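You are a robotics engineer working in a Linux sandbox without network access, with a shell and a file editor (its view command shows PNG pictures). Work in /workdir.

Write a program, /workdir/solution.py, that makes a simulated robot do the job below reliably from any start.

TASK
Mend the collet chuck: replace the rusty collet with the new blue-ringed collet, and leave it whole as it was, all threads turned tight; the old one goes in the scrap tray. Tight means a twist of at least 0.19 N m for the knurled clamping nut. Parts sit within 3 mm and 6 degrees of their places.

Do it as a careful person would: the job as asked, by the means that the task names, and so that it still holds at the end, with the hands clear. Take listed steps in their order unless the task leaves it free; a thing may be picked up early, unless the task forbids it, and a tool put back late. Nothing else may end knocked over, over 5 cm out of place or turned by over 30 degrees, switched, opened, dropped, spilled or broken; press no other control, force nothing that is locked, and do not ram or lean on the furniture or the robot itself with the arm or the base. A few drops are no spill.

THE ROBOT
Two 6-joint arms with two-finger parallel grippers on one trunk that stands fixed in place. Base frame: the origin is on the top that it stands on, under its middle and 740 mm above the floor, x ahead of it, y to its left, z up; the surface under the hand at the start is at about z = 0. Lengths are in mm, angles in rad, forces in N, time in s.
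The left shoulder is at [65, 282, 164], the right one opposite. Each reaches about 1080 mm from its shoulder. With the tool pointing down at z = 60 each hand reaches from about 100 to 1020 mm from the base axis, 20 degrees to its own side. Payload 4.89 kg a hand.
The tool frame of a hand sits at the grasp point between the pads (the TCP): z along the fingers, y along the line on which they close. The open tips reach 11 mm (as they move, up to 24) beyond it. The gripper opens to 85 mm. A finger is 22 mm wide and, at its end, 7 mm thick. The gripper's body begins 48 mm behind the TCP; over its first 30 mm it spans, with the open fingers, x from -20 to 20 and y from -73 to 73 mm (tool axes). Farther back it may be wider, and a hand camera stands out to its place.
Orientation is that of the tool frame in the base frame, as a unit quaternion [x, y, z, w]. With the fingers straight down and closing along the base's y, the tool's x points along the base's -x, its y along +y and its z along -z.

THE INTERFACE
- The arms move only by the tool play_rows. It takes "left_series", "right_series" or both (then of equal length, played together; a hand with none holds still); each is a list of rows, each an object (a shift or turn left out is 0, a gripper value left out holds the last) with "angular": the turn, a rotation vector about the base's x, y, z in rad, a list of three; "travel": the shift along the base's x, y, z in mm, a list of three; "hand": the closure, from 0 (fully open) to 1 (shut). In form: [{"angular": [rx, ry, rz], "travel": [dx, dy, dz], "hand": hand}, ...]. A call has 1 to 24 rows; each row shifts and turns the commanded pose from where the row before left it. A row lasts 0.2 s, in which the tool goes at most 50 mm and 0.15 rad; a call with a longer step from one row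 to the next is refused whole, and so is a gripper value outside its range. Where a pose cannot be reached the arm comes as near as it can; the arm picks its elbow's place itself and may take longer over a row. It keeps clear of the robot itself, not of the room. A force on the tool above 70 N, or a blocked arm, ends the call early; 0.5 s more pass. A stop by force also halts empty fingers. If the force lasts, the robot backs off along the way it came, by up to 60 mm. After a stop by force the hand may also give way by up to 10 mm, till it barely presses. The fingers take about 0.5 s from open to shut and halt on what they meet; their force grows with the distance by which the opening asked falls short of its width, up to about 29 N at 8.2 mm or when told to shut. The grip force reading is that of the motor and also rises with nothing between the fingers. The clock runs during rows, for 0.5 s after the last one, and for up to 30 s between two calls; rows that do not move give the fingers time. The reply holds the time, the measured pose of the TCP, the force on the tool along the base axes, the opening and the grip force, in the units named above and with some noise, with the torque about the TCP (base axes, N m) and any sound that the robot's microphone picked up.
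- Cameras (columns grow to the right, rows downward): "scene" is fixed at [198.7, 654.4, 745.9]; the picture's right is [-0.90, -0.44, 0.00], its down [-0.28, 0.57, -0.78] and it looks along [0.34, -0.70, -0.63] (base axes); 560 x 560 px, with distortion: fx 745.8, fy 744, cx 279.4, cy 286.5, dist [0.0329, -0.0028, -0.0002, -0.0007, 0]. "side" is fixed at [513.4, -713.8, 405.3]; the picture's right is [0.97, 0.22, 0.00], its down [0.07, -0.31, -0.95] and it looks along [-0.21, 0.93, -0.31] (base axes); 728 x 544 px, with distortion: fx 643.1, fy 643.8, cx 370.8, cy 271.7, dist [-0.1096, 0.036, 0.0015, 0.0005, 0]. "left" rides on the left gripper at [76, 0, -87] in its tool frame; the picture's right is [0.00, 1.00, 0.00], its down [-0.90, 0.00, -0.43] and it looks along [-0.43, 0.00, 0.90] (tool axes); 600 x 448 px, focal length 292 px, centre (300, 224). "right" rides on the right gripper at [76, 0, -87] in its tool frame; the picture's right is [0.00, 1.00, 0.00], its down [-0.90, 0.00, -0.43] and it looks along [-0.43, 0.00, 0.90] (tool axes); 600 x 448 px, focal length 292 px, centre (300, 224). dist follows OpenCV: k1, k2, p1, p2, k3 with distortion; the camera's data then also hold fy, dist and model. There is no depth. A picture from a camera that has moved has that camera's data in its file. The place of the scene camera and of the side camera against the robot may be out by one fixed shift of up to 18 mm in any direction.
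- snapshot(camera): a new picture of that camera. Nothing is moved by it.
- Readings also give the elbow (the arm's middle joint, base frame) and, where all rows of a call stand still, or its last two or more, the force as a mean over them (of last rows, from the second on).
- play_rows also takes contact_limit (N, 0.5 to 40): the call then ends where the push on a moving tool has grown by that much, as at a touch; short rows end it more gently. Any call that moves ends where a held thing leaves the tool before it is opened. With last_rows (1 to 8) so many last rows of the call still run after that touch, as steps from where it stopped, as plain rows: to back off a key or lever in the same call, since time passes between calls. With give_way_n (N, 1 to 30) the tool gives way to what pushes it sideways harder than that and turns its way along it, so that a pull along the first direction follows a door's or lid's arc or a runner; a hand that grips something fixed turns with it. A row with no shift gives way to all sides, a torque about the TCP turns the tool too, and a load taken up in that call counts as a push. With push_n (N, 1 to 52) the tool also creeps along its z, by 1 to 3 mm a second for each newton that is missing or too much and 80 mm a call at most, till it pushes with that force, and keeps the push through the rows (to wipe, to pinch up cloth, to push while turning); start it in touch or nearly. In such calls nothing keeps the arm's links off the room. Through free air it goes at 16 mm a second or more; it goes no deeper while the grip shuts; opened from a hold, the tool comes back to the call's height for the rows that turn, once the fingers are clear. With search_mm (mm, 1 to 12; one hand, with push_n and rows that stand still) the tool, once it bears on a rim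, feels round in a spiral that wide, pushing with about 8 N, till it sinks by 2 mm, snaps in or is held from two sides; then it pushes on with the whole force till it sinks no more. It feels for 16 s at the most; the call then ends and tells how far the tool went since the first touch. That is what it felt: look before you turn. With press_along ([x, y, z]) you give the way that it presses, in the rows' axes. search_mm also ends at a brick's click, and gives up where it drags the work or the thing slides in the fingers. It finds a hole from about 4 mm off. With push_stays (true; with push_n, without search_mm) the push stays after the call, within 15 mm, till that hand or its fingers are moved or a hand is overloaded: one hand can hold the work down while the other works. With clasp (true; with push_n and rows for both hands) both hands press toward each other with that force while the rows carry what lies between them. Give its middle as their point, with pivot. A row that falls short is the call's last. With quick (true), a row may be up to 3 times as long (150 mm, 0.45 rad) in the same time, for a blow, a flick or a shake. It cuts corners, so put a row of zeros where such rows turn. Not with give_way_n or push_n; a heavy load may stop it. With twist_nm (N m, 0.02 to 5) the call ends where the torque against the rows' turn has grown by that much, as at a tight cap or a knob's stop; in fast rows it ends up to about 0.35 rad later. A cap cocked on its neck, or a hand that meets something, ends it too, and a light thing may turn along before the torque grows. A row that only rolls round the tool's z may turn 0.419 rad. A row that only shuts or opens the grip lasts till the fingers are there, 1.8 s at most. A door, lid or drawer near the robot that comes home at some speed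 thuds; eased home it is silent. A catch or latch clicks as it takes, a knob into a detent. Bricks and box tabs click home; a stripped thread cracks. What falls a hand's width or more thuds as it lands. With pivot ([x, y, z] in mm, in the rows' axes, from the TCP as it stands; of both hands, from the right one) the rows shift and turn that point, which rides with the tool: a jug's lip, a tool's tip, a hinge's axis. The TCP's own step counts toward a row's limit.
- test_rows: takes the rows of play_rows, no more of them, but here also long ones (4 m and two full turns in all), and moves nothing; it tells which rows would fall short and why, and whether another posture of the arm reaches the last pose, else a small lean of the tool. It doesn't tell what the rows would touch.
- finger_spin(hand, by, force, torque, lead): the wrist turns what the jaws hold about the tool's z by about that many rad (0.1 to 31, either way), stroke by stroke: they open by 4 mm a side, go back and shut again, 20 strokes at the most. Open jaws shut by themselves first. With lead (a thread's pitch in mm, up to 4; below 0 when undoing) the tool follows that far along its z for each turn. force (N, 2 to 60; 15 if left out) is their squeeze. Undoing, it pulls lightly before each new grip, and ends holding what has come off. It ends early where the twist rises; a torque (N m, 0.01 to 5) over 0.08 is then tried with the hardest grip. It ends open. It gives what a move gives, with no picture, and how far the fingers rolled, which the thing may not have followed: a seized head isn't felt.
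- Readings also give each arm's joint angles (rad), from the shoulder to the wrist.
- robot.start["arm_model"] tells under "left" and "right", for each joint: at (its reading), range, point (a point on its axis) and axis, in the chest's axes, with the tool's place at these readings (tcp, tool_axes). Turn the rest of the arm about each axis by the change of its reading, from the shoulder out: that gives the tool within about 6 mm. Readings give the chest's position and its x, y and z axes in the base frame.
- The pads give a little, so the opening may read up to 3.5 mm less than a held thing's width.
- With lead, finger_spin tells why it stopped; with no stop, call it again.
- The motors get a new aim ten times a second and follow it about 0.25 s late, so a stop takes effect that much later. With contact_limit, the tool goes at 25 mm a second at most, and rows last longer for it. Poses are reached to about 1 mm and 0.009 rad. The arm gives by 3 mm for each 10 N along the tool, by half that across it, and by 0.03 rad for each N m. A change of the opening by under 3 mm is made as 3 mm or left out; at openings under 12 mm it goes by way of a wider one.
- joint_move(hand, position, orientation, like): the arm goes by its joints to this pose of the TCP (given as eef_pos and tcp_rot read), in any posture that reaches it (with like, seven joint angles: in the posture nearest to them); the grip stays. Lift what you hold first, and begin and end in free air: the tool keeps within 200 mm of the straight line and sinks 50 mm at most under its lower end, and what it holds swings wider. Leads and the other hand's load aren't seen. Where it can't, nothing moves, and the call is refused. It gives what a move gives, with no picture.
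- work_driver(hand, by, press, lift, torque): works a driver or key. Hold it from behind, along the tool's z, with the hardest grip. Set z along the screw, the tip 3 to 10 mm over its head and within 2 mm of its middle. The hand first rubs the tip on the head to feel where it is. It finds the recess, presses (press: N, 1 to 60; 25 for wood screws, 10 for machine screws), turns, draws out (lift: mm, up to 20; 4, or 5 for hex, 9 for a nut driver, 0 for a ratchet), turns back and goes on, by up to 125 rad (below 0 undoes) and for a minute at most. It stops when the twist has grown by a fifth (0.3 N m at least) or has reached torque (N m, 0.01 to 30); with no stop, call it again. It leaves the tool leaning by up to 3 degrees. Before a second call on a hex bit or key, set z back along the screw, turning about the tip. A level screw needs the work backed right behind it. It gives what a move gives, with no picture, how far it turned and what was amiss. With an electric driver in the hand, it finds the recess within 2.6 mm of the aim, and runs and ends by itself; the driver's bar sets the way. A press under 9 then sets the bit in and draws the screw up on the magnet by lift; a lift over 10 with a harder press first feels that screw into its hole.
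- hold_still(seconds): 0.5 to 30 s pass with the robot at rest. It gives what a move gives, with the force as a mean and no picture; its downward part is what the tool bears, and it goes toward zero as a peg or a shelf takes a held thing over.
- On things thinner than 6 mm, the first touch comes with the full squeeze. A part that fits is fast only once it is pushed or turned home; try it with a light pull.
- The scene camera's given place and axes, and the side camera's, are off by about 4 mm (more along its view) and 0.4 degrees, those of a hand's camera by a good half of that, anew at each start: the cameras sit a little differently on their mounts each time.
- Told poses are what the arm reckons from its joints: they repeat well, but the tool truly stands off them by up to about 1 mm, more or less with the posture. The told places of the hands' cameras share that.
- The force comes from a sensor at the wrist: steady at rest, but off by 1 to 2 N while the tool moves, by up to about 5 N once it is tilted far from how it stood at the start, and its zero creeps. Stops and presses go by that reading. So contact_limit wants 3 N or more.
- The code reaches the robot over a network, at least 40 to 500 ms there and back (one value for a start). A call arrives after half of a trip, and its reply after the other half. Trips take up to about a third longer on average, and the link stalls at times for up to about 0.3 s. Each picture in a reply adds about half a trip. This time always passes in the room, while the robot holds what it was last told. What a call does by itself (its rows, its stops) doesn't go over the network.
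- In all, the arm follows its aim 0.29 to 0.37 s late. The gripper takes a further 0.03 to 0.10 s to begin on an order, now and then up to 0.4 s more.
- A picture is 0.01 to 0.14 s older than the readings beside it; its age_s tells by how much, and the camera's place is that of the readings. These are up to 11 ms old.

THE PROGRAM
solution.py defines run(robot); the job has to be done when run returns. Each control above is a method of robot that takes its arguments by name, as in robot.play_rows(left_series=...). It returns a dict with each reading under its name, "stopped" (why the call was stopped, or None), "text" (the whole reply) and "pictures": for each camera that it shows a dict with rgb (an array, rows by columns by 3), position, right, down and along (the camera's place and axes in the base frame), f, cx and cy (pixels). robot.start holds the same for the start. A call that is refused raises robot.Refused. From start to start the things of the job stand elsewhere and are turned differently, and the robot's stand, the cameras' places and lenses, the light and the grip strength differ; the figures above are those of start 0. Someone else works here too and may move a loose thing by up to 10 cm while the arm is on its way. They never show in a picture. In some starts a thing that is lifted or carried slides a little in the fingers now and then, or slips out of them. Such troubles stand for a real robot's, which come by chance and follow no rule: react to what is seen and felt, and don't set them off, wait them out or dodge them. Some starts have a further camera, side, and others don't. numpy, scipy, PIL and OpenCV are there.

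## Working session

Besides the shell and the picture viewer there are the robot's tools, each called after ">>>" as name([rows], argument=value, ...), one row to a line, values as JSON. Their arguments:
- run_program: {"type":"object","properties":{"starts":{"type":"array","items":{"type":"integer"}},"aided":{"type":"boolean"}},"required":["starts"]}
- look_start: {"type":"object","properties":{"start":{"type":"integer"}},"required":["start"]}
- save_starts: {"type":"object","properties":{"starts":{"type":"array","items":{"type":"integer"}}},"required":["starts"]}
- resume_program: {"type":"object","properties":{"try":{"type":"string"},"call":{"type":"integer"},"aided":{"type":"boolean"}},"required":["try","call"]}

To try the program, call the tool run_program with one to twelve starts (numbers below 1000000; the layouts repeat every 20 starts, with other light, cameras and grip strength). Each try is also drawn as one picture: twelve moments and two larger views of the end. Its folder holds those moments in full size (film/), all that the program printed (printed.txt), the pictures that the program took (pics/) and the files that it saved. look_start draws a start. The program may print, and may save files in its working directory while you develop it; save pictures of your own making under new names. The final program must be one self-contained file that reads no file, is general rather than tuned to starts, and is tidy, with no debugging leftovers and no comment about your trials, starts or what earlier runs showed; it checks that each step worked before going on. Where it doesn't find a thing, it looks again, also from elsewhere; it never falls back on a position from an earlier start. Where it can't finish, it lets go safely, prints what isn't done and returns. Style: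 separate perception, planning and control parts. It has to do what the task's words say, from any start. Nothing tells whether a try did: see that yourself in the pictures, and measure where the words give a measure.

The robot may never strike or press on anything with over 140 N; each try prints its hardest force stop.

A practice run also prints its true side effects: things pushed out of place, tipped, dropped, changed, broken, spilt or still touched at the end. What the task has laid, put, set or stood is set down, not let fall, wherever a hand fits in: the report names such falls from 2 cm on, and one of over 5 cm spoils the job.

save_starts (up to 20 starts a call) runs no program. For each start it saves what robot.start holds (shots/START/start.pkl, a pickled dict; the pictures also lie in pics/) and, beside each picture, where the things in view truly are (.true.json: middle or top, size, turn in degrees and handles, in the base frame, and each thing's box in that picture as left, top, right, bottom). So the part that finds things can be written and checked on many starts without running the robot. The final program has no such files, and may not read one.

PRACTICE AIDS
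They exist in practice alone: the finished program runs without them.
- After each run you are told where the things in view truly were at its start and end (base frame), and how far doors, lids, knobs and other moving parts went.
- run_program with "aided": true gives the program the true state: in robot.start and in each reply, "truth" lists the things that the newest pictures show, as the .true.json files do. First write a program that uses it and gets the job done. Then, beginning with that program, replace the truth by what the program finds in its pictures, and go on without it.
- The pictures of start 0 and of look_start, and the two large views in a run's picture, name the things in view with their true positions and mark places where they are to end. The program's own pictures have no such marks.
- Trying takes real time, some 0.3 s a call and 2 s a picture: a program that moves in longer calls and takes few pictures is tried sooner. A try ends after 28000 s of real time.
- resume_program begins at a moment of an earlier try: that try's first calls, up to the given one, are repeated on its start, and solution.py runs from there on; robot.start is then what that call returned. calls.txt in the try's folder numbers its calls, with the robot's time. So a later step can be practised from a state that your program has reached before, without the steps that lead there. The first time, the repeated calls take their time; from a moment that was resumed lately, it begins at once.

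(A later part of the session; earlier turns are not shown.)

View /workdir/dev/m_scene0.jpg

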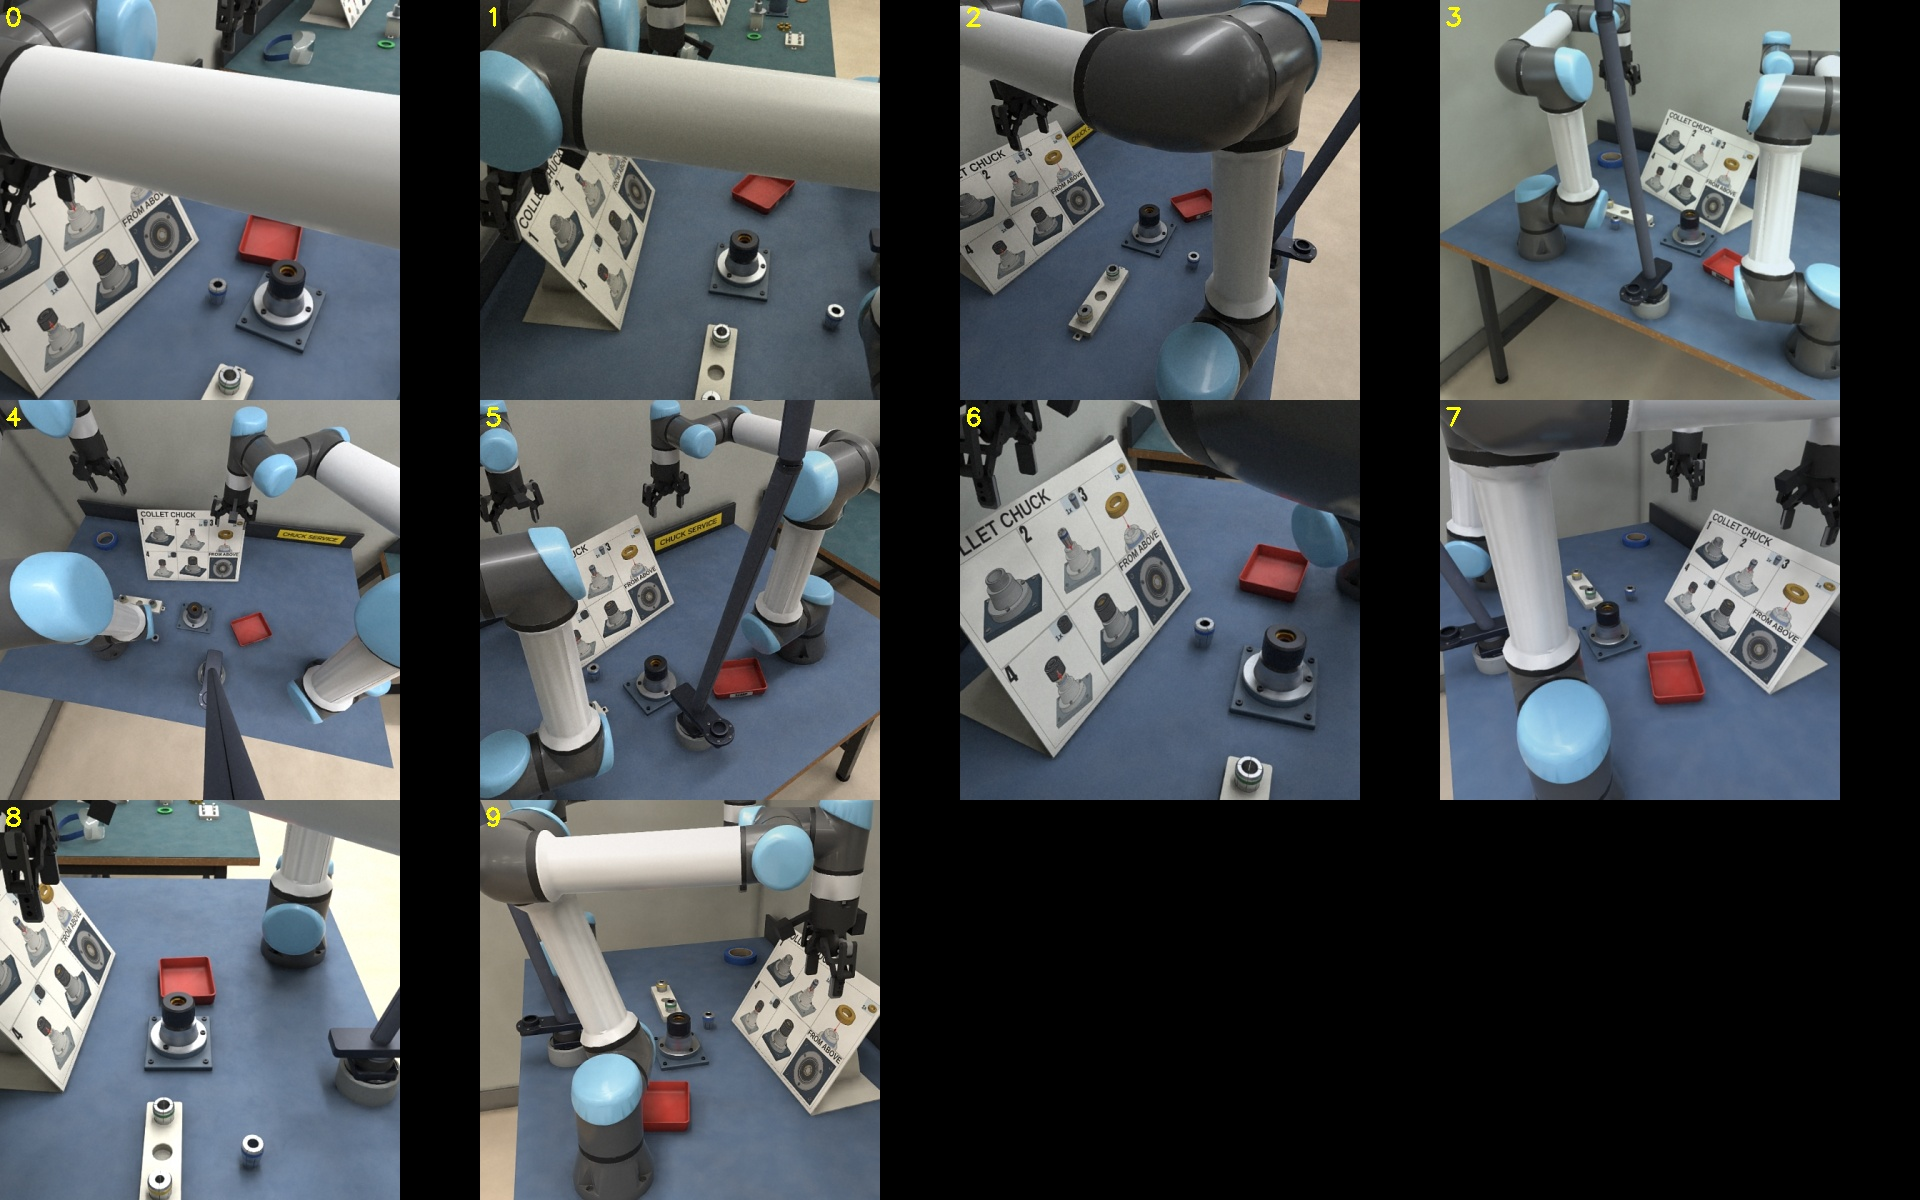

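View /workdir/dev/m_scene1.jpg

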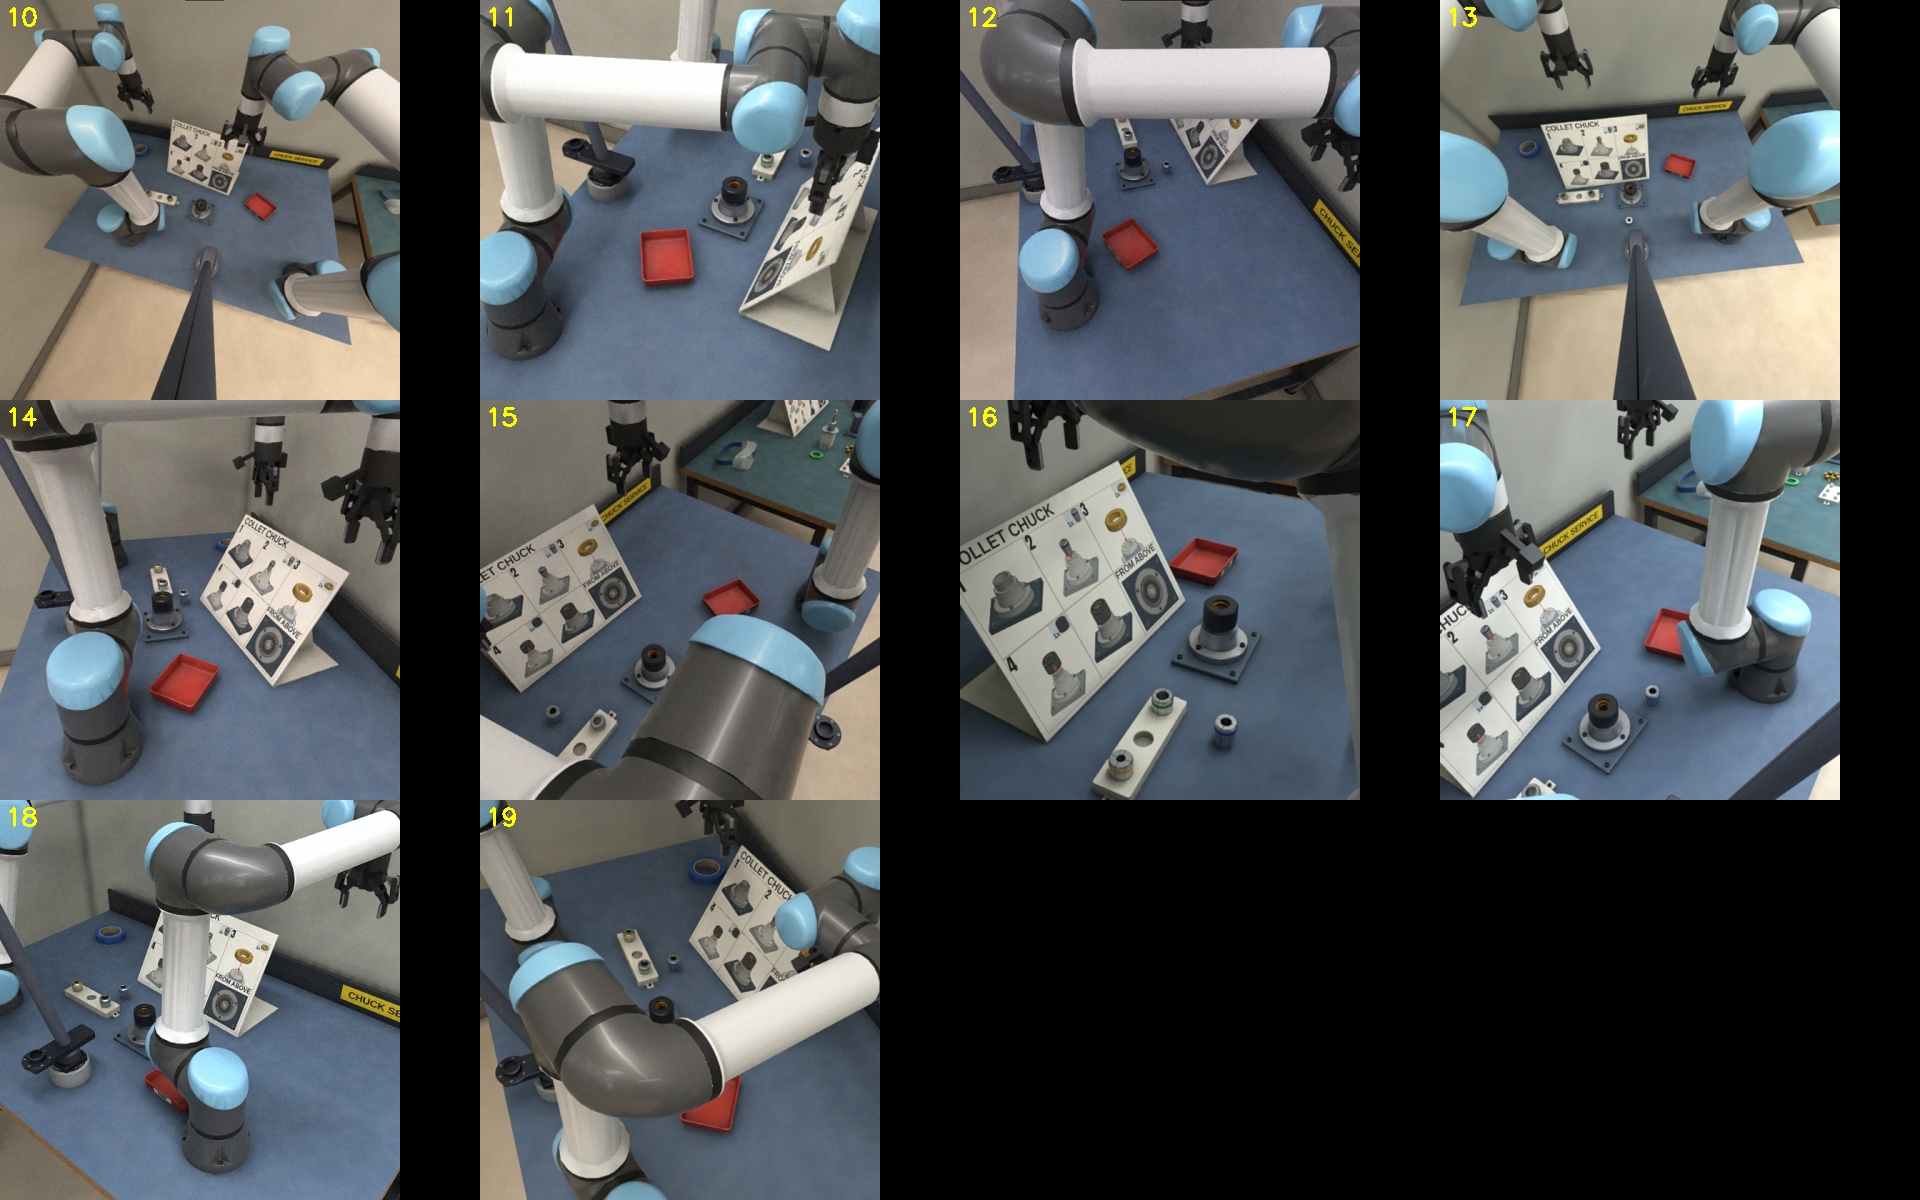

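```bash
cd /workdir; cat > dev/lib0.py <<'E'
import numpy as np, pickle
from scipy.spatial.transform import Rotation as Rot
DOWN=Rot.from_quat([0,1,0,0])
def ori(yaw=0,pitch=0):
    return Rot.from_euler('z',yaw)*Rot.from_euler('y',pitch)*DOWN
class A:
    def __init__(s,robot,side):
        s.r=robot; s.side=side; s.last=robot.start
    @property
    def p(s): return np.array(s.last[s.side+'_eef_pos'])
    @property
    def R(s): return Rot.from_quat(s.last[s.side+'_tcp_rot'])
    def show(s,tag,full=False):
        l=s.last; k=s.side
        print(tag,'t',l['t'],l[k+'_eef_pos'],np.round((s.R*DOWN.inv()).as_euler('ZYX'),3),'F',l[k+'_contact_force'],'T',l[k+'_torque'],'w',l[k+'_gripper_width'],l[k+'_gripper_force'],'j6',l[k+'_joint angles'][-1],'stop',l['stopped'])
        ex=[x for x in l['text'].split('\n') if not x.startswith(('left_','right_','chest','t:'))]
        if ex: print('    TEXT',ex)
        if full: print(l['text'],list(l.keys()),list(l.get('pictures',{})))
    def rows(s,rows,**kw):
        s.last=s.r.play_rows(**{s.side+'_series':rows},**kw); return s.last
    def go(s,p,R=None,hand=None,step=45,tag='go',still=0,**kw):
        d=np.array(p,float)-s.p
        w=np.zeros(3) if R is None else (R*s.R.inv()).as_rotvec()
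        n=max(1,int(np.ceil(max(np.linalg.norm(d)/step,np.linalg.norm(w)/0.14))))
        rows=[dict(travel=(d/n).tolist(),angular=(w/n).tolist()) for i in range(n)]+[{} for _ in range(still)]
        if hand is not None: rows[0]['hand']=hand
        for i in range(0,len(rows),24):
            s.rows(rows[i:i+24],**kw)
            if s.last['stopped']: break
        s.show(tag+str(np.round(p,1)))
    def grip(s,h):
        s.rows([dict(hand=h)]); s.show('grip')
    def snap(s,cam=None):
        r=s.r.snapshot(camera=cam or s.side); return r
def truth(r,name):
    for t in r.get('truth',[]):
        if name in t['name'] and 'centre' in t: return t
E
cat dev/lib0.py > solution.py; cat >> solution.py <<'E'
def run(robot):
    print(robot.start['truth'])
    L=A(robot,'left')
    c=np.array(truth(robot.start,'nut')['centre'])
    L.go([380,150,260],ori(0,-0.45)); L.show('x',True); r=L.snap(); print(r['text'],list(r))
    L.go([c[0]+30,c[1],330],ori(0,0.445)); L.snap()
    L.go([c[0]+30,c[1],160],ori(0,0.445)); L.snap()
    L.go([c[0],c[1],200],ori()); L.snap()
    L.go([c[0],c[1],135],ori()); L.snap()
    L.go([c[0],c[1],90],ori(),step=15); L.snap(); L.snap('side')
    L.grip(1); L.snap()
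    L.last=robot.finger_spin(hand='left',by=-6.28,lead=-2,force=30); L.show('spin'); print(L.snap()['truth'])
    L.last=robot.finger_spin(hand='left',by=-6.28,lead=-2,force=30); L.show('spin'); print(L.snap()['truth'])
    L.snap('side')
E
```

```text
(no output)
```

>>> run_program(starts=[0], aided=true)

```text
start 0: the program ran to its end; ended at 91 s after 20 calls; force stops 0; side effects: none; picture: runs/002_start0/film.png
truly, at the start (base frame, mm): new blue-ringed collet middle [432.0, 78.0, 22.0], turned -166.0 degrees; brass thrust ring middle [320.0, 50.0, 94.0], turned -90.0 degrees; knurled clamping nut middle [320.0, 50.0, 85.0], turned -90.0 degrees; rusty collet middle [320.0, 50.0, 69.0], turned -90.0 degrees; scrap tray top [397.0, -104.0, 4.0], turned -79.0 degrees; leaflet middle [655.0, 150.0, 133.0], turned -99.0 degrees; new yellow-ringed collet middle [340.0, 364.0, 27.0], turned -90.0 degrees; new green-ringed collet middle [340.0, 236.0, 27.0], turned -90.0 degrees; scrap tray middle [397.0, -104.0, 15.0], turned -79.0 degrees; masking tape middle [660.0, 570.0, 13.0], turned -72.0 degrees
truly, at the end (base frame, mm): new blue-ringed collet middle [432.0, 78.0, 22.0], turned -166.0 degrees; brass thrust ring middle [320.0, 50.0, 94.0], turned -90.0 degrees; knurled clamping nut middle [320.0, 50.0, 88.0], turned -91.0 degrees; rusty collet middle [320.0, 50.0, 69.0], turned -90.0 degrees; scrap tray top [397.0, -104.0, 4.0], turned -79.0 degrees; scrap tray middle [397.0, -104.0, 15.0], turned -79.0 degrees; new green-ringed collet middle [340.0, 236.0, 27.0], turned -90.0 degrees; new yellow-ringed collet middle [340.0, 364.0, 27.0], turned -90.0 degrees; leaflet middle [655.0, 150.0, 133.0], turned -99.0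 degrees
ass thrust ring', 'centre': [320.0, 50.0, 94.0], 'size': [41.0, 41.0, 9.0], 'yaw': -90.0, 'tilt': 0, 'foot_top_z': [90.0, 99.0]}, {'name': 'knurled clamping nut', 'centre': [320.0, 50.0, 86.0], 'size': [58.0, 58.0, 38.0], 'yaw': -90.0, 'tilt': 0, 'foot_top_z': [67.0, 106.0]}, {'name': 'rusty collet', 'centre': [320.0, 50.0, 69.0], 'size': [33.0, 33.0, 44.0], 'yaw': -90.0, 'tilt': 0, 'foot_top_z': [47.0, 91.0]}, {'name': 'scrap tray', 'top': [397.0, -104.0, 4.0], 'size': [128.0, 98.0], 'yaw': -79.0}, {'name': 'scrap tray', 'centre': [397.0, -104.0, 15.0], 'size': [140.0, 110.0, 30.0], 'yaw': -79.0, 'tilt': 0, 'foot_top_z': [0.0, 30.0]}, {'name': 'new green-ringed collet', 'centre': [340.0, 236.0, 27.0], 'size': [33.0, 33.0, 44.0], 'yaw': -90.0, 'tilt': 0, 'foot_top_z': [5.0, 49.0]}, {'name': 'new yellow-ringed collet', 'centre': [340.0, 364.0, 27.0], 'size': [33.0, 33.0, 44.0], 'yaw': -90.0, 'tilt': 0, 'foot_top_z': [5.0, 49.0]}, {'name': 'leaflet', 'centre': [655.0, 150.0, 133.0], 'size': [420.0, 193.0, 265.0], 'yaw': -99.0, 'tilt': 0, 'foot_top_z': [0.0, 265.0]}]
spin t 90.5 [320.3, 49.6, 94.2] [-0.01   0.     0.008] F [0.2, 0.3, -0.4] T [-0.05, 0.03, -0.01] w 72.3 0.0 j6 0.651 stop None
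    TEXT ['fingers rolled: -6.283', 'strokes: 4']
[{'name': 'new blue-ringed collet', 'centre': [432.0, 78.0, 22.0], 'size': [33.0, 33.0, 44.0], 'yaw': -166.0, 'tilt': 0, 'foot_top_z': [0.0, 44.0]}, {'name': 'brass thrust ring', 'centre': [320.0, 50.0, 94.0], 'size': [41.0, 41.0, 9.0], 'yaw': -90.0, 'tilt': 0, 'foot_top_z': [90.0, 99.0]}, {'name': 'knurled clamping nut', 'centre': [320.0, 50.0, 88.0], 'size': [58.0, 58.0, 38.0], 'yaw': -91.0, 'tilt': 0, 'foot_top_z': [69.0, 107.0]}, {'name': 'rusty collet', 'centre': [320.0, 50.0, 69.0], 'size': [33.0, 33.0, 44.0], 'yaw': -90.0, 'tilt': 0, 'foot_top_z': [47.0, 91.0]}, {'name': 'scrap tray', 'top': [397.0, -104.0, 4.0], 'size': [128.0, 98.0], 'yaw': -79.0}, {'name': 'scrap tray', 'centre': [397.0, -104.0, 15.0], 'size': [140.0, 110.0, 30.0], 'yaw': -79.0, 'tilt': 0, 'foot_top_z': [0.0, 30.0]}, {'name': 'new green-ringed collet', 'centre': [340.0, 236.0, 27.0], 'size': [33.0, 33.0, 44.0], 'yaw': -90.0, 'tilt': 0, 'foot_top_z': [5.0, 49.0]}, {'name': 'new yellow-ringed collet', 'centre': [340.0, 364.0, 27.0], 'size': [33.0, 33.0, 44.0], 'yaw': -90.0, 'tilt': 0, 'foot_top_z': [5.0, 49.0]}, {'name': 'leaflet', 'centre': [655.0, 150.0, 133.0], 'size': [420.0, 193.0, 265.0], 'yaw': -99.0, 'tilt': 0, 'foot_top_z': [0.0, 265.0]}]
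```

```bash
cd /workdir; ls runs/002_start0 runs/002_start0/pics; cut -c1-330 runs/002_start0/printed.txt; cat runs/002_start0/calls.txt | cut -c1-150
```

```text
runs/002_start0:
calls.txt
film
film.png
pics
printed.txt
solution.py

runs/002_start0/pics:
000_left.json
000_left.png
000_right.json
000_right.png
000_scene.json
000_scene.png
000_side.json
000_side.png
002_left.json
002_left.png
004_left.json
004_left.png
007_left.json
007_left.png
009_left.json
009_left.png
011_left.json
011_left.png
014_left.json
014_left.png
015_side.json
015_side.png
017_left.json
017_left.png
020_left.json
020_left.png
023_left.json
023_left.png
024_side.json
024_side.png
[{'name': 'new blue-ringed collet', 'centre': [432.0, 78.0, 22.0], 'size': [33.0, 33.0, 44.0], 'yaw': -166.0, 'tilt': 0, 'foot_top_z': [0.0, 44.0]}, {'name': 'brass thrust ring', 'centre': [320.0, 50.0, 94.0], 'size': [41.0, 41.0, 9.0], 'yaw': -90.0, 'tilt': 0, 'foot_top_z': [90.0, 99.0]}, {'name': 'knurled clamping nut', 'centr
go[380 150 260] t 2.0 [379.8, 150.6, 259.8] [-0.003 -0.454  0.003] F [0.4, 1.0, 0.0] T [-0.15, 0.05, -0.06] w 85.1 0.1 j6 0.457 stop None
    TEXT ["left joints allow a turn about the tool's z of: [3.491, -2.443]"]
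x t 2.0 [379.8, 150.6, 259.8] [-0.003 -0.454  0.003] F [0.4, 1.0, 0.0] T [-0.15, 0.05, -0.06] w 85.1 0.1 j6 0.457 stop None
    TEXT ["left joints allow a turn about the tool's z of: [3.491, -2.443]"]
t: 2.0
left_eef_pos: [379.8, 150.6, 259.8]
left_tcp_rot: [0.001, 0.974, 0.001, 0.225]
left_contact_force: [0.4, 1.0, 0.0]
left_torque: [-0.15, 0.05, -0.06]
left_gripper_width: 85.1
left_gripper_force: 0.1
left_joint angles: [0.501, -0.351, 0.0, 2.246, 2.299, 1.784, 0.457]
left_elbow: [-71.9, 484.0, 562.9]
right_eef_pos: [525.8, -194.9, 371.9]
right_tcp_rot: [0.0, 1.0, 0.0, 0.001]
right_contact_force: [0.0, 0.0, 0.1]
right_torque: [0.01, 0.01, 0.0]
right_gripper_width: 85.1
right_gripper_force: 0.0
right_joint angles: [0.188, 0.019, 0.0, 1.489, 1.51, 1.571, 0.188]
right_elbow: [67.1, -412.0, 588.9]
left joints allow a turn about the tool's z of: [3.491, -2.443]
chest position: [-0.1, -0.0, 163.9]
chest axes: [[1.0, 0.0001, 0.0], [-0.0001, 1.0, 0.0], [0.0, 0.0, 1.0]] ['stopped', 'text', 't', 'left_eef_pos', 'left_tcp_rot', 'left_contact_force', 'left_torque', 'left_gripper_width', 'left_gripper_force', 'left_joint angles', 'left_elbow', 'right_eef_pos', 'right_tcp_rot', 'right_contact_force', 'right_torque', 'right_grippe
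taken ['stopped', 'text', 'taken', 'truth', 'pictures']
go[350.  50. 330.] t 4.5 [350.0, 49.2, 330.2] [0.003 0.443 0.003] F [0.2, -1.6, 0.5] T [0.24, 0.01, -0.11] w 85.1 0.0 j6 0.466 stop None
    TEXT ["left joints allow a turn about the tool's z of: [3.491, -2.443]"]
go[350.  50. 160.] t 6.5 [349.9, 50.7, 160.1] [-0.     0.452 -0.002] F [0.0, -1.8, 0.5] T [0.26, -0.03, -0.1] w 85.1 0.0 j6 0.457 stop None
    TEXT ["left joints allow a turn about the tool's z of: [3.491, -2.443]"]
go[320.  50. 200.] t 8.5 [319.9, 49.7, 199.9] [-0.    -0.002  0.004] F [0.1, 0.3, -0.4] T [-0.02, 0.01, -0.01] w 85.1 0.0 j6 0.66 stop None
    TEXT ["left joints allow a turn about the tool's z of: [3.665, -2.269]"]
go[320.  50. 135.] t 10.1 [320.3, 50.1, 134.7] [ 0.    -0.002 -0.004] F [0.2, 0.3, 0.1] T [-0.04, 0.01, 0.0] w 85.1 0.1 j6 0.656 stop None
    TEXT ["left joints allow a turn about the tool's z of: [3.665, -2.269]"]
go[320.  50.  90.] t 11.9 [320.1, 50.0, 90.2] [0.    0.002 0.   ] F [-0.2, 0.0, 0.2] T [0.01, -0.04, 0.01] w 85.1 0.1 j6 0.656 stop None
    TEXT ["left joints allow a turn about the tool's z of: [3.665, -2.269]"]
grip t 14.4 [320.2, 50.0, 90.5] [-0.     0.002 -0.002] F [1.3, -1.4, -0.1] T [0.31, -0.03, -0.08] w 57.9 29.0 j6 0.656 stop None
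    TEXT ["left joints allow a turn about the tool's z of: [3.665, -2.269]"]
spin t 51.5 [320.1, 49.8, 91.6] [-0.004  0.002  0.006] F [-0.3, 0.3, -0.3] T [-0.04, -0.04, -0.01] w 72.3 0.0 j6 0.654 stop None
    TEXT ['fingers rolled: -6.283', 'strokes: 4']
[{'name': 'new blue-ringed collet', 'centre': [432.0, 78.0, 22.0], 'size': [33.0, 33.0, 44.0], 'yaw': -166.0, 'tilt': 0, 'foot_top_z': [0.0, 44.0]}, {'name': 'brass thrust ring', 'centre': [320.0, 50.0, 94.0], 'size': [41.0, 41.0, 9.0], 'yaw': -90.0, 'tilt': 0, 'foot_top_z': [90.0, 99.0]}, {'name': 'knurled clamping nut', 'centr
spin t 90.5 [320.3, 49.6, 94.2] [-0.01   0.     0.008] F [0.2, 0.3, -0.4] T [-0.05, 0.03, -0.01] w 72.3 0.0 j6 0.651 stop None
    TEXT ['fingers rolled: -6.283', 'strokes: 4']
[{'name': 'new blue-ringed collet', 'centre': [432.0, 78.0, 22.0], 'size': [33.0, 33.0, 44.0], 'yaw': -166.0, 'tilt': 0, 'foot_top_z': [0.0, 44.0]}, {'name': 'brass thrust ring', 'centre': [320.0, 50.0, 94.0], 'size': [41.0, 41.0, 9.0], 'yaw': -90.0, 'tilt': 0, 'foot_top_z': [90.0, 99.0]}, {'name': 'knurled clamping nut', 'centr
1 2.0 s play_rows
2 2.2 s snapshot
3 4.5 s play_rows
4 4.8 s snapshot
5 6.5 s play_rows
6 6.8 s snapshot
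7 8.5 s play_rows
8 8.7 s snapshot
9 10.1 s play_rows
10 10.3 s snapshot
11 11.9 s play_rows
12 12.1 s snapshot
13 12.4 s snapshot
14 14.4 s play_rows
15 14.6 s snapshot
16 51.5 s finger_spin
17 51.8 s snapshot
18 90.5 s finger_spin
19 90.8 s snapshot
20 91.0 s snapshot
```

```bash
cd /workdir; cat > dev/m.py <<'E'
#!/usr/bin/env python3
# usage: m.py out cols scale files...
import sys,cv2,numpy as np,os
out,cols,sc=sys.argv[1],int(sys.argv[2]),float(sys.argv[3])
ims=[]
W,H=int(600*sc),int(448*sc)
for f in sys.argv[4:]:
    crop=None
    if '@' in f: f,crop=f.split('@'); crop=list(map(int,crop.split(',')))
    im=cv2.imread(f)
    if crop: im=im[crop[1]:crop[3],crop[0]:crop[2]]
    k=min(W/im.shape[1],H/im.shape[0])
    im=cv2.resize(im,(min(W,int(im.shape[1]*k)),min(H,int(im.shape[0]*k))),interpolation=cv2.INTER_AREA if k<1 else cv2.INTER_CUBIC)
    c=np.zeros((H,W,3),np.uint8); c[:im.shape[0],:im.shape[1]]=im
    p=f.split('/'); lab=(p[1].split('_')[-1][5:]+':' if p[0]=='runs' else '')+os.path.basename(f)[:-4]
    cv2.putText(c,lab,(3,14),0,0.45,(0,255,255),1)
    ims.append(c)
while len(ims)%cols: ims.append(np.zeros_like(ims[0]))
cv2.imwrite(out,np.vstack([np.hstack(ims[i:i+cols]) for i in range(0,len(ims),cols)]))
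E
python3 dev/m.py dev/a.jpg 3 1 runs/002_start0/pics/0{02,04,07,09,11,17}_left.png
```

```text
(no output)
```

View /workdir/dev/a.jpg

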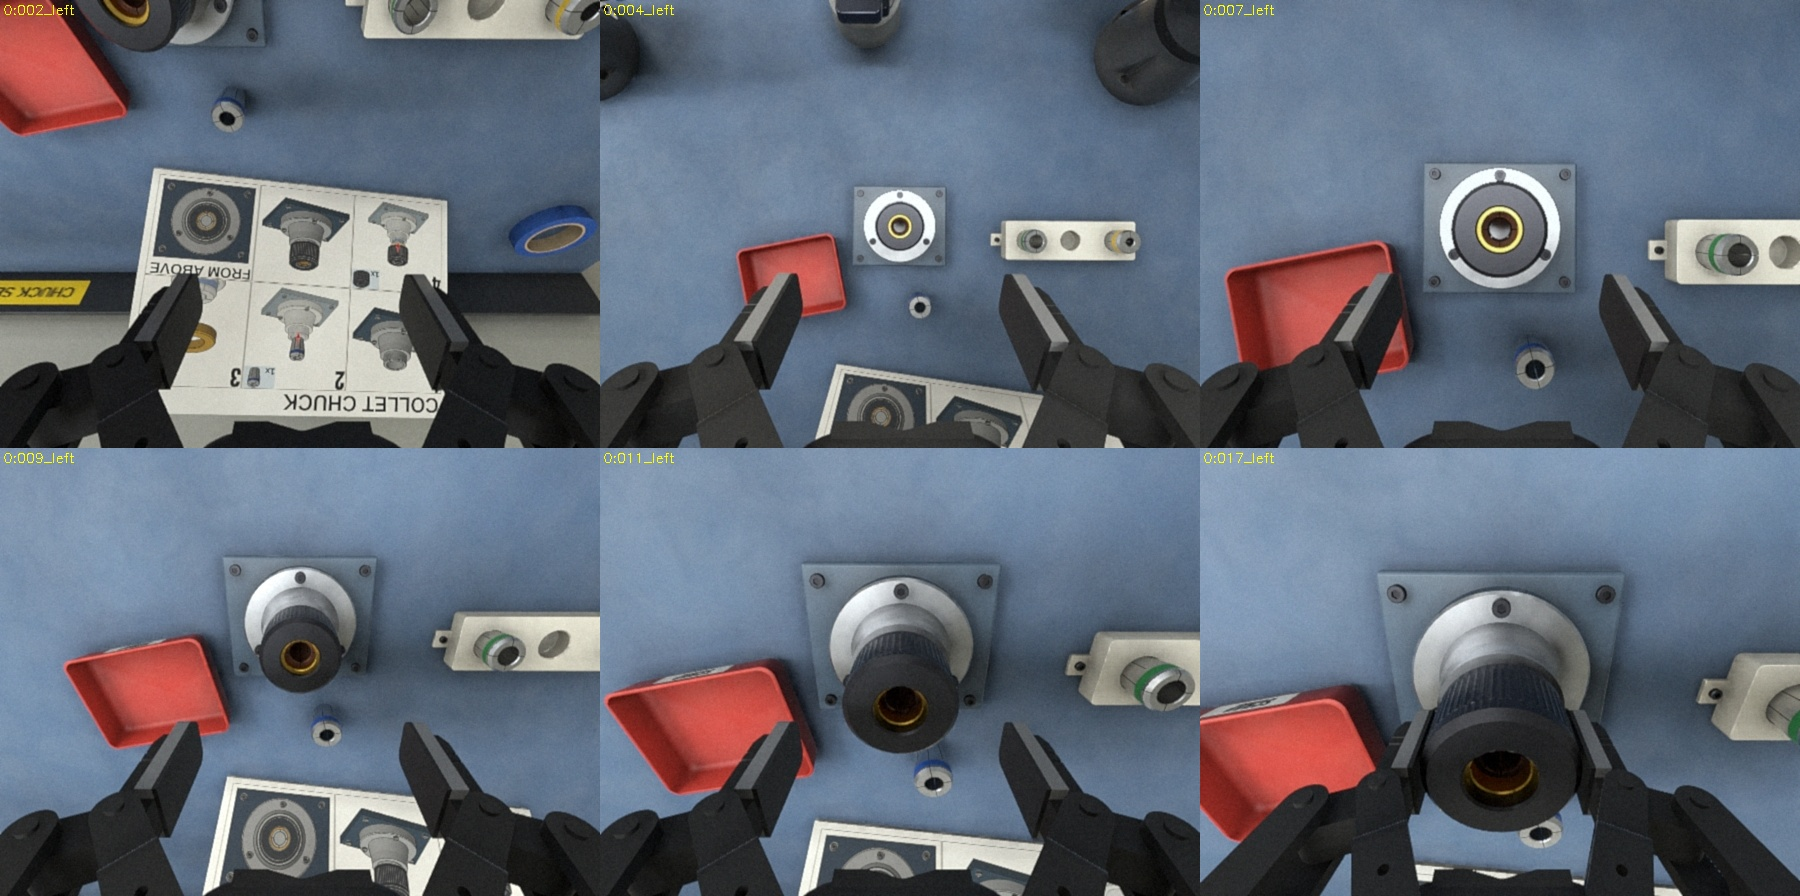

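```bash
cd /workdir; sed -i "s/('left_','right_','chest','t:')/('left_','right_','chest','t:','left joints','right joints')/" dev/lib0.py; cat >> dev/lib0.py <<'E'
def tr(r):
    print('   TRUE',[(t['name'].split()[1][:5],t['centre'],t['yaw'],t['tilt']) for t in r.get('truth',[]) if any(k in t['name'] for k in('blue','brass','nut','rusty'))])
E
cat dev/lib0.py > solution.py; cat >> solution.py <<'E'
def run(robot):
    L=A(robot,'left')
    L.rows([{}]); L.show('s')
    L.last=robot.finger_spin(hand='left',by=-25,lead=-1.5,force=30); L.show('spin'); tr(L.snap())
    L.go([320,50,150],ori(),step=10); tr(L.snap()); L.snap('side')
    L.go([200,130,150]); L.go([200,130,40]); L.go([200,130,15],contact_limit=4); tr(L.snap())
    L.grip(0); L.go([200,130,100]); tr(L.snap())
    L.go([350,50,160],ori(0,0.445)); L.snap()
    L.go([320,50,125],ori()); L.snap();L.snap('side')
    L.go([300,50,125],ori(0,-0.5)); L.snap()
    L.go([320,50,125],ori());
E
```

```text
(no output)
```

>>> resume_program(try="002_start0", call=18, aided=true)

```text
start 0: the program ran to its end; ended at 179 s after 21 calls; force stops 0; side effects: none; picture: runs/003_start0/film.png
truly, at the start (base frame, mm): new blue-ringed collet middle [432.0, 78.0, 22.0], turned -166.0 degrees; brass thrust ring middle [320.0, 50.0, 94.0], turned -90.0 degrees; knurled clamping nut middle [320.0, 50.0, 85.0], turned -90.0 degrees; rusty collet middle [320.0, 50.0, 69.0], turned -90.0 degrees; scrap tray top [397.0, -104.0, 4.0], turned -79.0 degrees; leaflet middle [655.0, 150.0, 133.0], turned -99.0 degrees; new yellow-ringed collet middle [340.0, 364.0, 27.0], turned -90.0 degrees; new green-ringed collet middle [340.0, 236.0, 27.0], turned -90.0 degrees; scrap tray middle [397.0, -104.0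, 15.0], turned -79.0 degrees; masking tape middle [660.0, 570.0, 13.0], turned -72.0 degrees
truly, at the end (base frame, mm): new blue-ringed collet middle [432.0, 78.0, 22.0], turned -166.0 degrees; brass thrust ring middle [320.0, 50.0, 94.0], turned -90.0 degrees; knurled clamping nut middle [320.0, 50.0, 91.0], turned 20.0 degrees; scrap tray top [397.0, -104.0, 4.0], turned -79.0 degrees; scrap tray middle [397.0, -104.0, 15.0], turned -79.0 degrees; new green-ringed collet middle [340.0, 236.0, 27.0], turned -90.0 degrees; new yellow-ringed collet middle [340.0, 364.0, 27.0], turned -90.0 degrees; leaflet middle [655.0, 150.0, 133.0], turned -99.0 degrees
s t 91.6 [320.2, 49.8, 94.4] [-0.01   0.     0.008] F [0.0, 0.2, -0.3] T [-0.02, -0.01, -0.01] w 72.3 0.1 j6 0.651 stop None
spin t 158.0 [320.1, 50.2, 98.2] [ 1.909 -0.003  0.01 ] F [-0.2, 0.0, -0.1] T [-0.01, -0.03, -0.01] w 73.0 0.0 j6 2.562 stop None
    TEXT ['fingers rolled: -14.486', 'strokes: 6']
   TRUE [('blue-', [432.0, 78.0, 22.0], -166.0, 0), ('thrus', [320.0, 50.0, 94.0], -90.0, 0), ('clamp', [320.0, 50.0, 91.0], 20.0, 0), ('colle', [320.0, 50.0, 69.0], -90.0, 0)]
go[320  50 150] t 162.0 [319.6, 50.1, 150.6] [ 0.002 -0.004  0.004] F [-0.2, 0.2, -0.3] T [-0.02, -0.04, -0.03] w 73.0 0.1 j6 0.661 stop None
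   TRUE [('blue-', [432.0, 78.0, 22.0], -166.0, 0), ('thrus', [320.0, 50.0, 94.0], -90.0, 0), ('clamp', [320.0, 50.0, 91.0], 20.0, 0), ('colle', [320.0, 50.0, 69.0], -90.0, 0)]
go[200 130 150] t 164.3 [200.0, 129.9, 149.8] [ 0.004 -0.006  0.002] F [0.3, 0.1, 0.3] T [0.01, 0.03, -0.01] w 73.0 0.0 j6 0.698 stop None
go[200 130  40] t 165.7 [200.3, 130.3, 40.4] [ 0.004 -0.002  0.004] F [0.1, 0.3, -0.2] T [-0.03, 0.01, 0.0] w 73.0 0.0 j6 0.696 stop None
go[200 130  15] t 167.6 [200.4, 129.9, 15.3] [ 0.002 -0.002  0.002] F [0.0, 1.1, 2.4] T [-0.14, 0.04, 0.0] w 73.0 0.0 j6 0.695 stop None
   TRUE [('blue-', [432.0, 78.0, 22.0], -166.0, 0), ('thrus', [320.0, 50.0, 94.0], -90.0, 0), ('clamp', [320.0, 50.0, 91.0], 20.0, 0), ('colle', [320.0, 50.0, 69.0], -90.0, 0)]
grip t 169.2 [199.6, 129.7, 14.4] [ 0.004 -0.002  0.002] F [-0.2, 0.3, -0.5] T [-0.04, -0.04, 0.01] w 85.1 0.0 j6 0.698 stop None
go[200 130 100] t 170.4 [200.9, 130.3, 100.2] [ 0.004 -0.004 -0.002] F [-0.3, 0.2, -0.4] T [-0.03, -0.05, -0.02] w 85.1 0.0 j6 0.693 stop None
   TRUE [('blue-', [432.0, 78.0, 22.0], -166.0, 0), ('thrus', [320.0, 50.0, 94.0], -90.0, 0), ('clamp', [320.0, 50.0, 91.0], 20.0, 0), ('colle', [320.0, 50.0, 69.0], -90.0, 0)]
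go[350  50 160] t 172.4 [349.8, 50.4, 159.7] [-0.001  0.45   0.006] F [0.0, -1.3, -0.1] T [0.19, 0.01, -0.08] w 85.1 0.0 j6 0.461 stop None
go[320  50 125] t 174.4 [319.5, 49.5, 125.5] [-0.002 -0.002 -0.002] F [0.1, 0.4, -0.3] T [-0.04, 0.0, 0.01] w 85.1 0.0 j6 0.658 stop None
go[300  50 125] t 176.7 [300.2, 49.2, 124.6] [-0.002 -0.495 -0.002] F [0.3, 0.8, -0.1] T [-0.09, 0.03, -0.05] w 85.1 0.1 j6 0.831 stop None
go[320  50 125] t 178.7 [319.9, 50.8, 125.2] [ 0.006 -0.008  0.004] F [-0.3, 0.6, -0.4] T [-0.09, -0.05, 0.0] w 85.1 0.1 j6 0.665 stop None
```

```bash
cd /workdir; head -24 runs/003_start0/calls.txt | tail -8; cat dev/lib0.py > solution.py; cat >> solution.py <<'E'
def run(robot):
    L=A(robot,'left')
    L.rows([{}]); L.show('s')
    for i in range(4):
        L.last=robot.finger_spin(hand='left',by=-25,lead=-1.5,force=30); L.show('spin'); tr(L.snap())
        if L.last['stopped'] or L.last['left_gripper_width']<62: break
    L.go([320,50,150],None,step=10); tr(L.snap()); L.snap('side')
    L.go([200,130,150],ori()); L.go([200,130,40]); L.go([200,130,15],contact_limit=4); tr(L.snap())
    L.grip(0); L.go([200,130,100]); tr(L.snap());L.go([200,130,160]);
    L.go([350,50,160],ori(0,0.445)); L.snap()
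    L.go([320,50,125],ori()); L.snap();L.snap('side')
    L.go([330,50,125],ori(0,-0.6)); L.snap()
    L.go([320,50,125],ori());
E
```

```text
17 51.8 s snapshot
18 90.5 s finger_spin
19 91.6 s play_rows
20 158.0 s finger_spin
21 158.2 s snapshot
22 162.0 s play_rows
23 162.2 s snapshot
24 162.5 s snapshot
```

>>> resume_program(try="002_start0", call=18, aided=true)

```text
start 0: the program ran to its end; ended at 199 s after 24 calls; force stops 0; side effects: none; picture: runs/004_start0/film.png
truly, at the start (base frame, mm): new blue-ringed collet middle [432.0, 78.0, 22.0], turned -166.0 degrees; brass thrust ring middle [320.0, 50.0, 94.0], turned -90.0 degrees; knurled clamping nut middle [320.0, 50.0, 85.0], turned -90.0 degrees; rusty collet middle [320.0, 50.0, 69.0], turned -90.0 degrees; scrap tray top [397.0, -104.0, 4.0], turned -79.0 degrees; leaflet middle [655.0, 150.0, 133.0], turned -99.0 degrees; new yellow-ringed collet middle [340.0, 364.0, 27.0], turned -90.0 degrees; new green-ringed collet middle [340.0, 236.0, 27.0], turned -90.0 degrees; scrap tray middle [397.0, -104.0, 15.0], turned -79.0 degrees; masking tape middle [660.0, 570.0, 13.0], turned -72.0 degrees
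truly, at the end (base frame, mm): new blue-ringed collet middle [432.0, 78.0, 22.0], turned -166.0 degrees; brass thrust ring middle [320.0, 50.0, 94.0], turned -90.0 degrees; knurled clamping nut middle [200.0, 130.0, 19.0], turned 91.0 degrees; rusty collet middle [320.0, 50.0, 69.0], turned -90.0 degrees; scrap tray top [397.0, -104.0, 4.0], turned -79.0 degrees; scrap tray middle [397.0, -104.0, 15.0], turned -79.0 degrees; new green-ringed collet middle [340.0, 236.0, 27.0], turned -90.0 degrees; new yellow-ringed collet middle [340.0, 364.0, 27.0], turned -90.0 degrees; leaflet middle [655.0, 150.0, 133.0], turned -99.0 degrees
0], -90.0, 0), ('clamp', [320.0, 50.0, 95.0], -160.0, 1), ('colle', [320.0, 50.0, 69.0], -90.0, 0)]
go[320  50 150] t 178.9 [319.6, 49.9, 150.6] [ 1.909 -0.003  0.007] F [0.0, 0.2, -3.3] T [-0.03, 0.0, -0.01] w 57.9 28.6 j6 2.564 stop None
   TRUE [('blue-', [432.0, 78.0, 22.0], -166.0, 0), ('thrus', [320.0, 50.0, 94.0], -90.0, 0), ('clamp', [320.0, 50.0, 143.0], -160.0, 1), ('colle', [320.0, 50.0, 69.0], -90.0, 0)]
go[200 130 150] t 183.2 [201.2, 129.8, 150.5] [0.004 0.002 0.004] F [-0.5, 0.3, -3.4] T [-0.03, -0.08, -0.02] w 57.9 28.8 j6 0.695 stop None
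go[200 130  40] t 184.7 [199.6, 130.1, 41.5] [ 0.004 -0.     0.002] F [-0.3, 0.5, -2.9] T [-0.05, -0.04, 0.0] w 57.9 29.0 j6 0.696 stop None
go[200 130  15] t 186.4 [199.4, 130.4, 26.2] [ 0.004 -0.     0.002] F [-0.2, 0.5, -3.0] T [-0.07, -0.03, 0.02] w 57.9 28.6 j6 0.696 stop stopped in row 1 (left hand): the force on the tool changed by as much as was asked; the commanded pose now lies on the row's line, as far along as the tool got
    TEXT ["stopped in row 1 (left hand): the force on the tool changed by as much as was asked; the commanded pose now lies on the row's line, as far along as the tool got"]
   TRUE [('blue-', [432.0, 78.0, 22.0], -166.0, 0), ('thrus', [320.0, 50.0, 94.0], -90.0, 0), ('clamp', [199.0, 130.0, 19.0], 91.0, 0), ('colle', [320.0, 50.0, 69.0], -90.0, 0)]
grip t 188.2 [200.0, 129.3, 26.4] [ 0.004 -0.     0.002] F [-0.3, 0.3, -0.2] T [-0.04, -0.06, 0.0] w 85.1 0.1 j6 0.698 stop None
go[200 130 100] t 189.4 [199.9, 131.2, 100.1] [ 0.004 -0.002 -0.   ] F [-0.1, -0.2, -0.5] T [0.04, 0.0, -0.03] w 85.1 0.0 j6 0.693 stop None
   TRUE [('blue-', [432.0, 78.0, 22.0], -166.0, 0), ('thrus', [320.0, 50.0, 94.0], -90.0, 0), ('clamp', [200.0, 130.0, 19.0], 91.0, 0), ('colle', [320.0, 50.0, 69.0], -90.0, 0)]
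go[200 130 160] t 191.0 [200.3, 129.4, 160.3] [0.004 0.    0.   ] F [-0.1, 0.2, -0.6] T [-0.02, -0.01, -0.02] w 85.1 0.0 j6 0.696 stop None
go[350  50 160] t 192.6 [350.1, 50.2, 159.3] [-0.003  0.448 -0.003] F [0.0, -1.3, 0.3] T [0.18, -0.02, -0.09] w 85.1 0.2 j6 0.457 stop None
go[320  50 125] t 194.6 [319.6, 49.7, 125.5] [-0.002 -0.    -0.004] F [-0.2, 0.2, 0.0] T [-0.02, -0.03, -0.01] w 85.1 0.0 j6 0.656 stop None
go[330  50 125] t 197.1 [330.0, 50.0, 124.5] [-0.002 -0.601  0.007] F [-0.1, 1.2, 0.3] T [-0.16, -0.01, -0.1] w 85.1 0.1 j6 0.784 stop None
go[320  50 125] t 199.2 [320.2, 50.4, 125.5] [ 0.     0.    -0.004] F [0.0, 0.2, -0.5] T [0.0, -0.01, -0.01] w 85.1 0.0 j6 0.656 stop None
```

```bash
cd /workdir; head -8 runs/004_start0/printed.txt; ls runs/004_start0/pics/*.png | tr '\n' ' '; F=($(ls runs/004_start0/pics/*left.png | tail -6)); S=($(ls runs/004_start0/pics/*side.png | tail -2)); python3 dev/m.py dev/a.jpg 3 1 ${F[0]} ${F[3]}@200,150,400,300 ${F[4]}@150,100,450,324 ${F[5]} ${S[0]}@200,50,550,400 ${S[1]}@300,280,430,390
```

```text
s t 91.6 [320.2, 49.8, 94.4] [-0.01   0.     0.008] F [0.0, 0.2, -0.3] T [-0.02, -0.01, -0.01] w 72.3 0.1 j6 0.651 stop None
spin t 158.0 [320.1, 50.2, 98.2] [ 1.909 -0.003  0.01 ] F [-0.2, 0.0, -0.1] T [-0.01, -0.03, -0.01] w 73.0 0.0 j6 2.562 stop None
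    TEXT ['fingers rolled: -14.486', 'strokes: 6']
   TRUE [('blue-', [432.0, 78.0, 22.0], -166.0, 0), ('thrus', [320.0, 50.0, 94.0], -90.0, 0), ('clamp', [320.0, 50.0, 91.0], 20.0, 0), ('colle', [320.0, 50.0, 69.0], -90.0, 0)]
spin t 176.7 [320.2, 49.6, 102.5] [ 1.909 -0.003  0.007] F [-0.4, 0.2, -3.2] T [-0.02, -0.06, -0.01] w 57.9 28.4 j6 2.566 stop it has come off its thread and is still held
    TEXT ['fingers rolled: -3.142', 'strokes: 2', 'stopped: it has come off its thread and is still held']
   TRUE [('blue-', [432.0, 78.0, 22.0], -166.0, 0), ('thrus', [320.0, 50.0, 94.0], -90.0, 0), ('clamp', [320.0, 50.0, 95.0], -160.0, 1), ('colle', [320.0, 50.0, 69.0], -90.0, 0)]
go[320  50 150] t 178.9 [319.6, 49.9, 150.6] [ 1.909 -0.003  0.007] F [0.0, 0.2, -3.3] T [-0.03, 0.0, -0.01] w 57.9 28.6 j6 2.564 stop None
runs/004_start0/pics/028_left.png runs/004_start0/pics/031_left.png runs/004_start0/pics/033_left.png runs/004_start0/pics/034_side.png runs/004_start0/pics/039_left.png runs/004_start0/pics/042_left.png runs/004_start0/pics/045_left.png runs/004_start0/pics/047_left.png runs/004_start0/pics/048_side.png runs/004_start0/pics/051_left.png 
```

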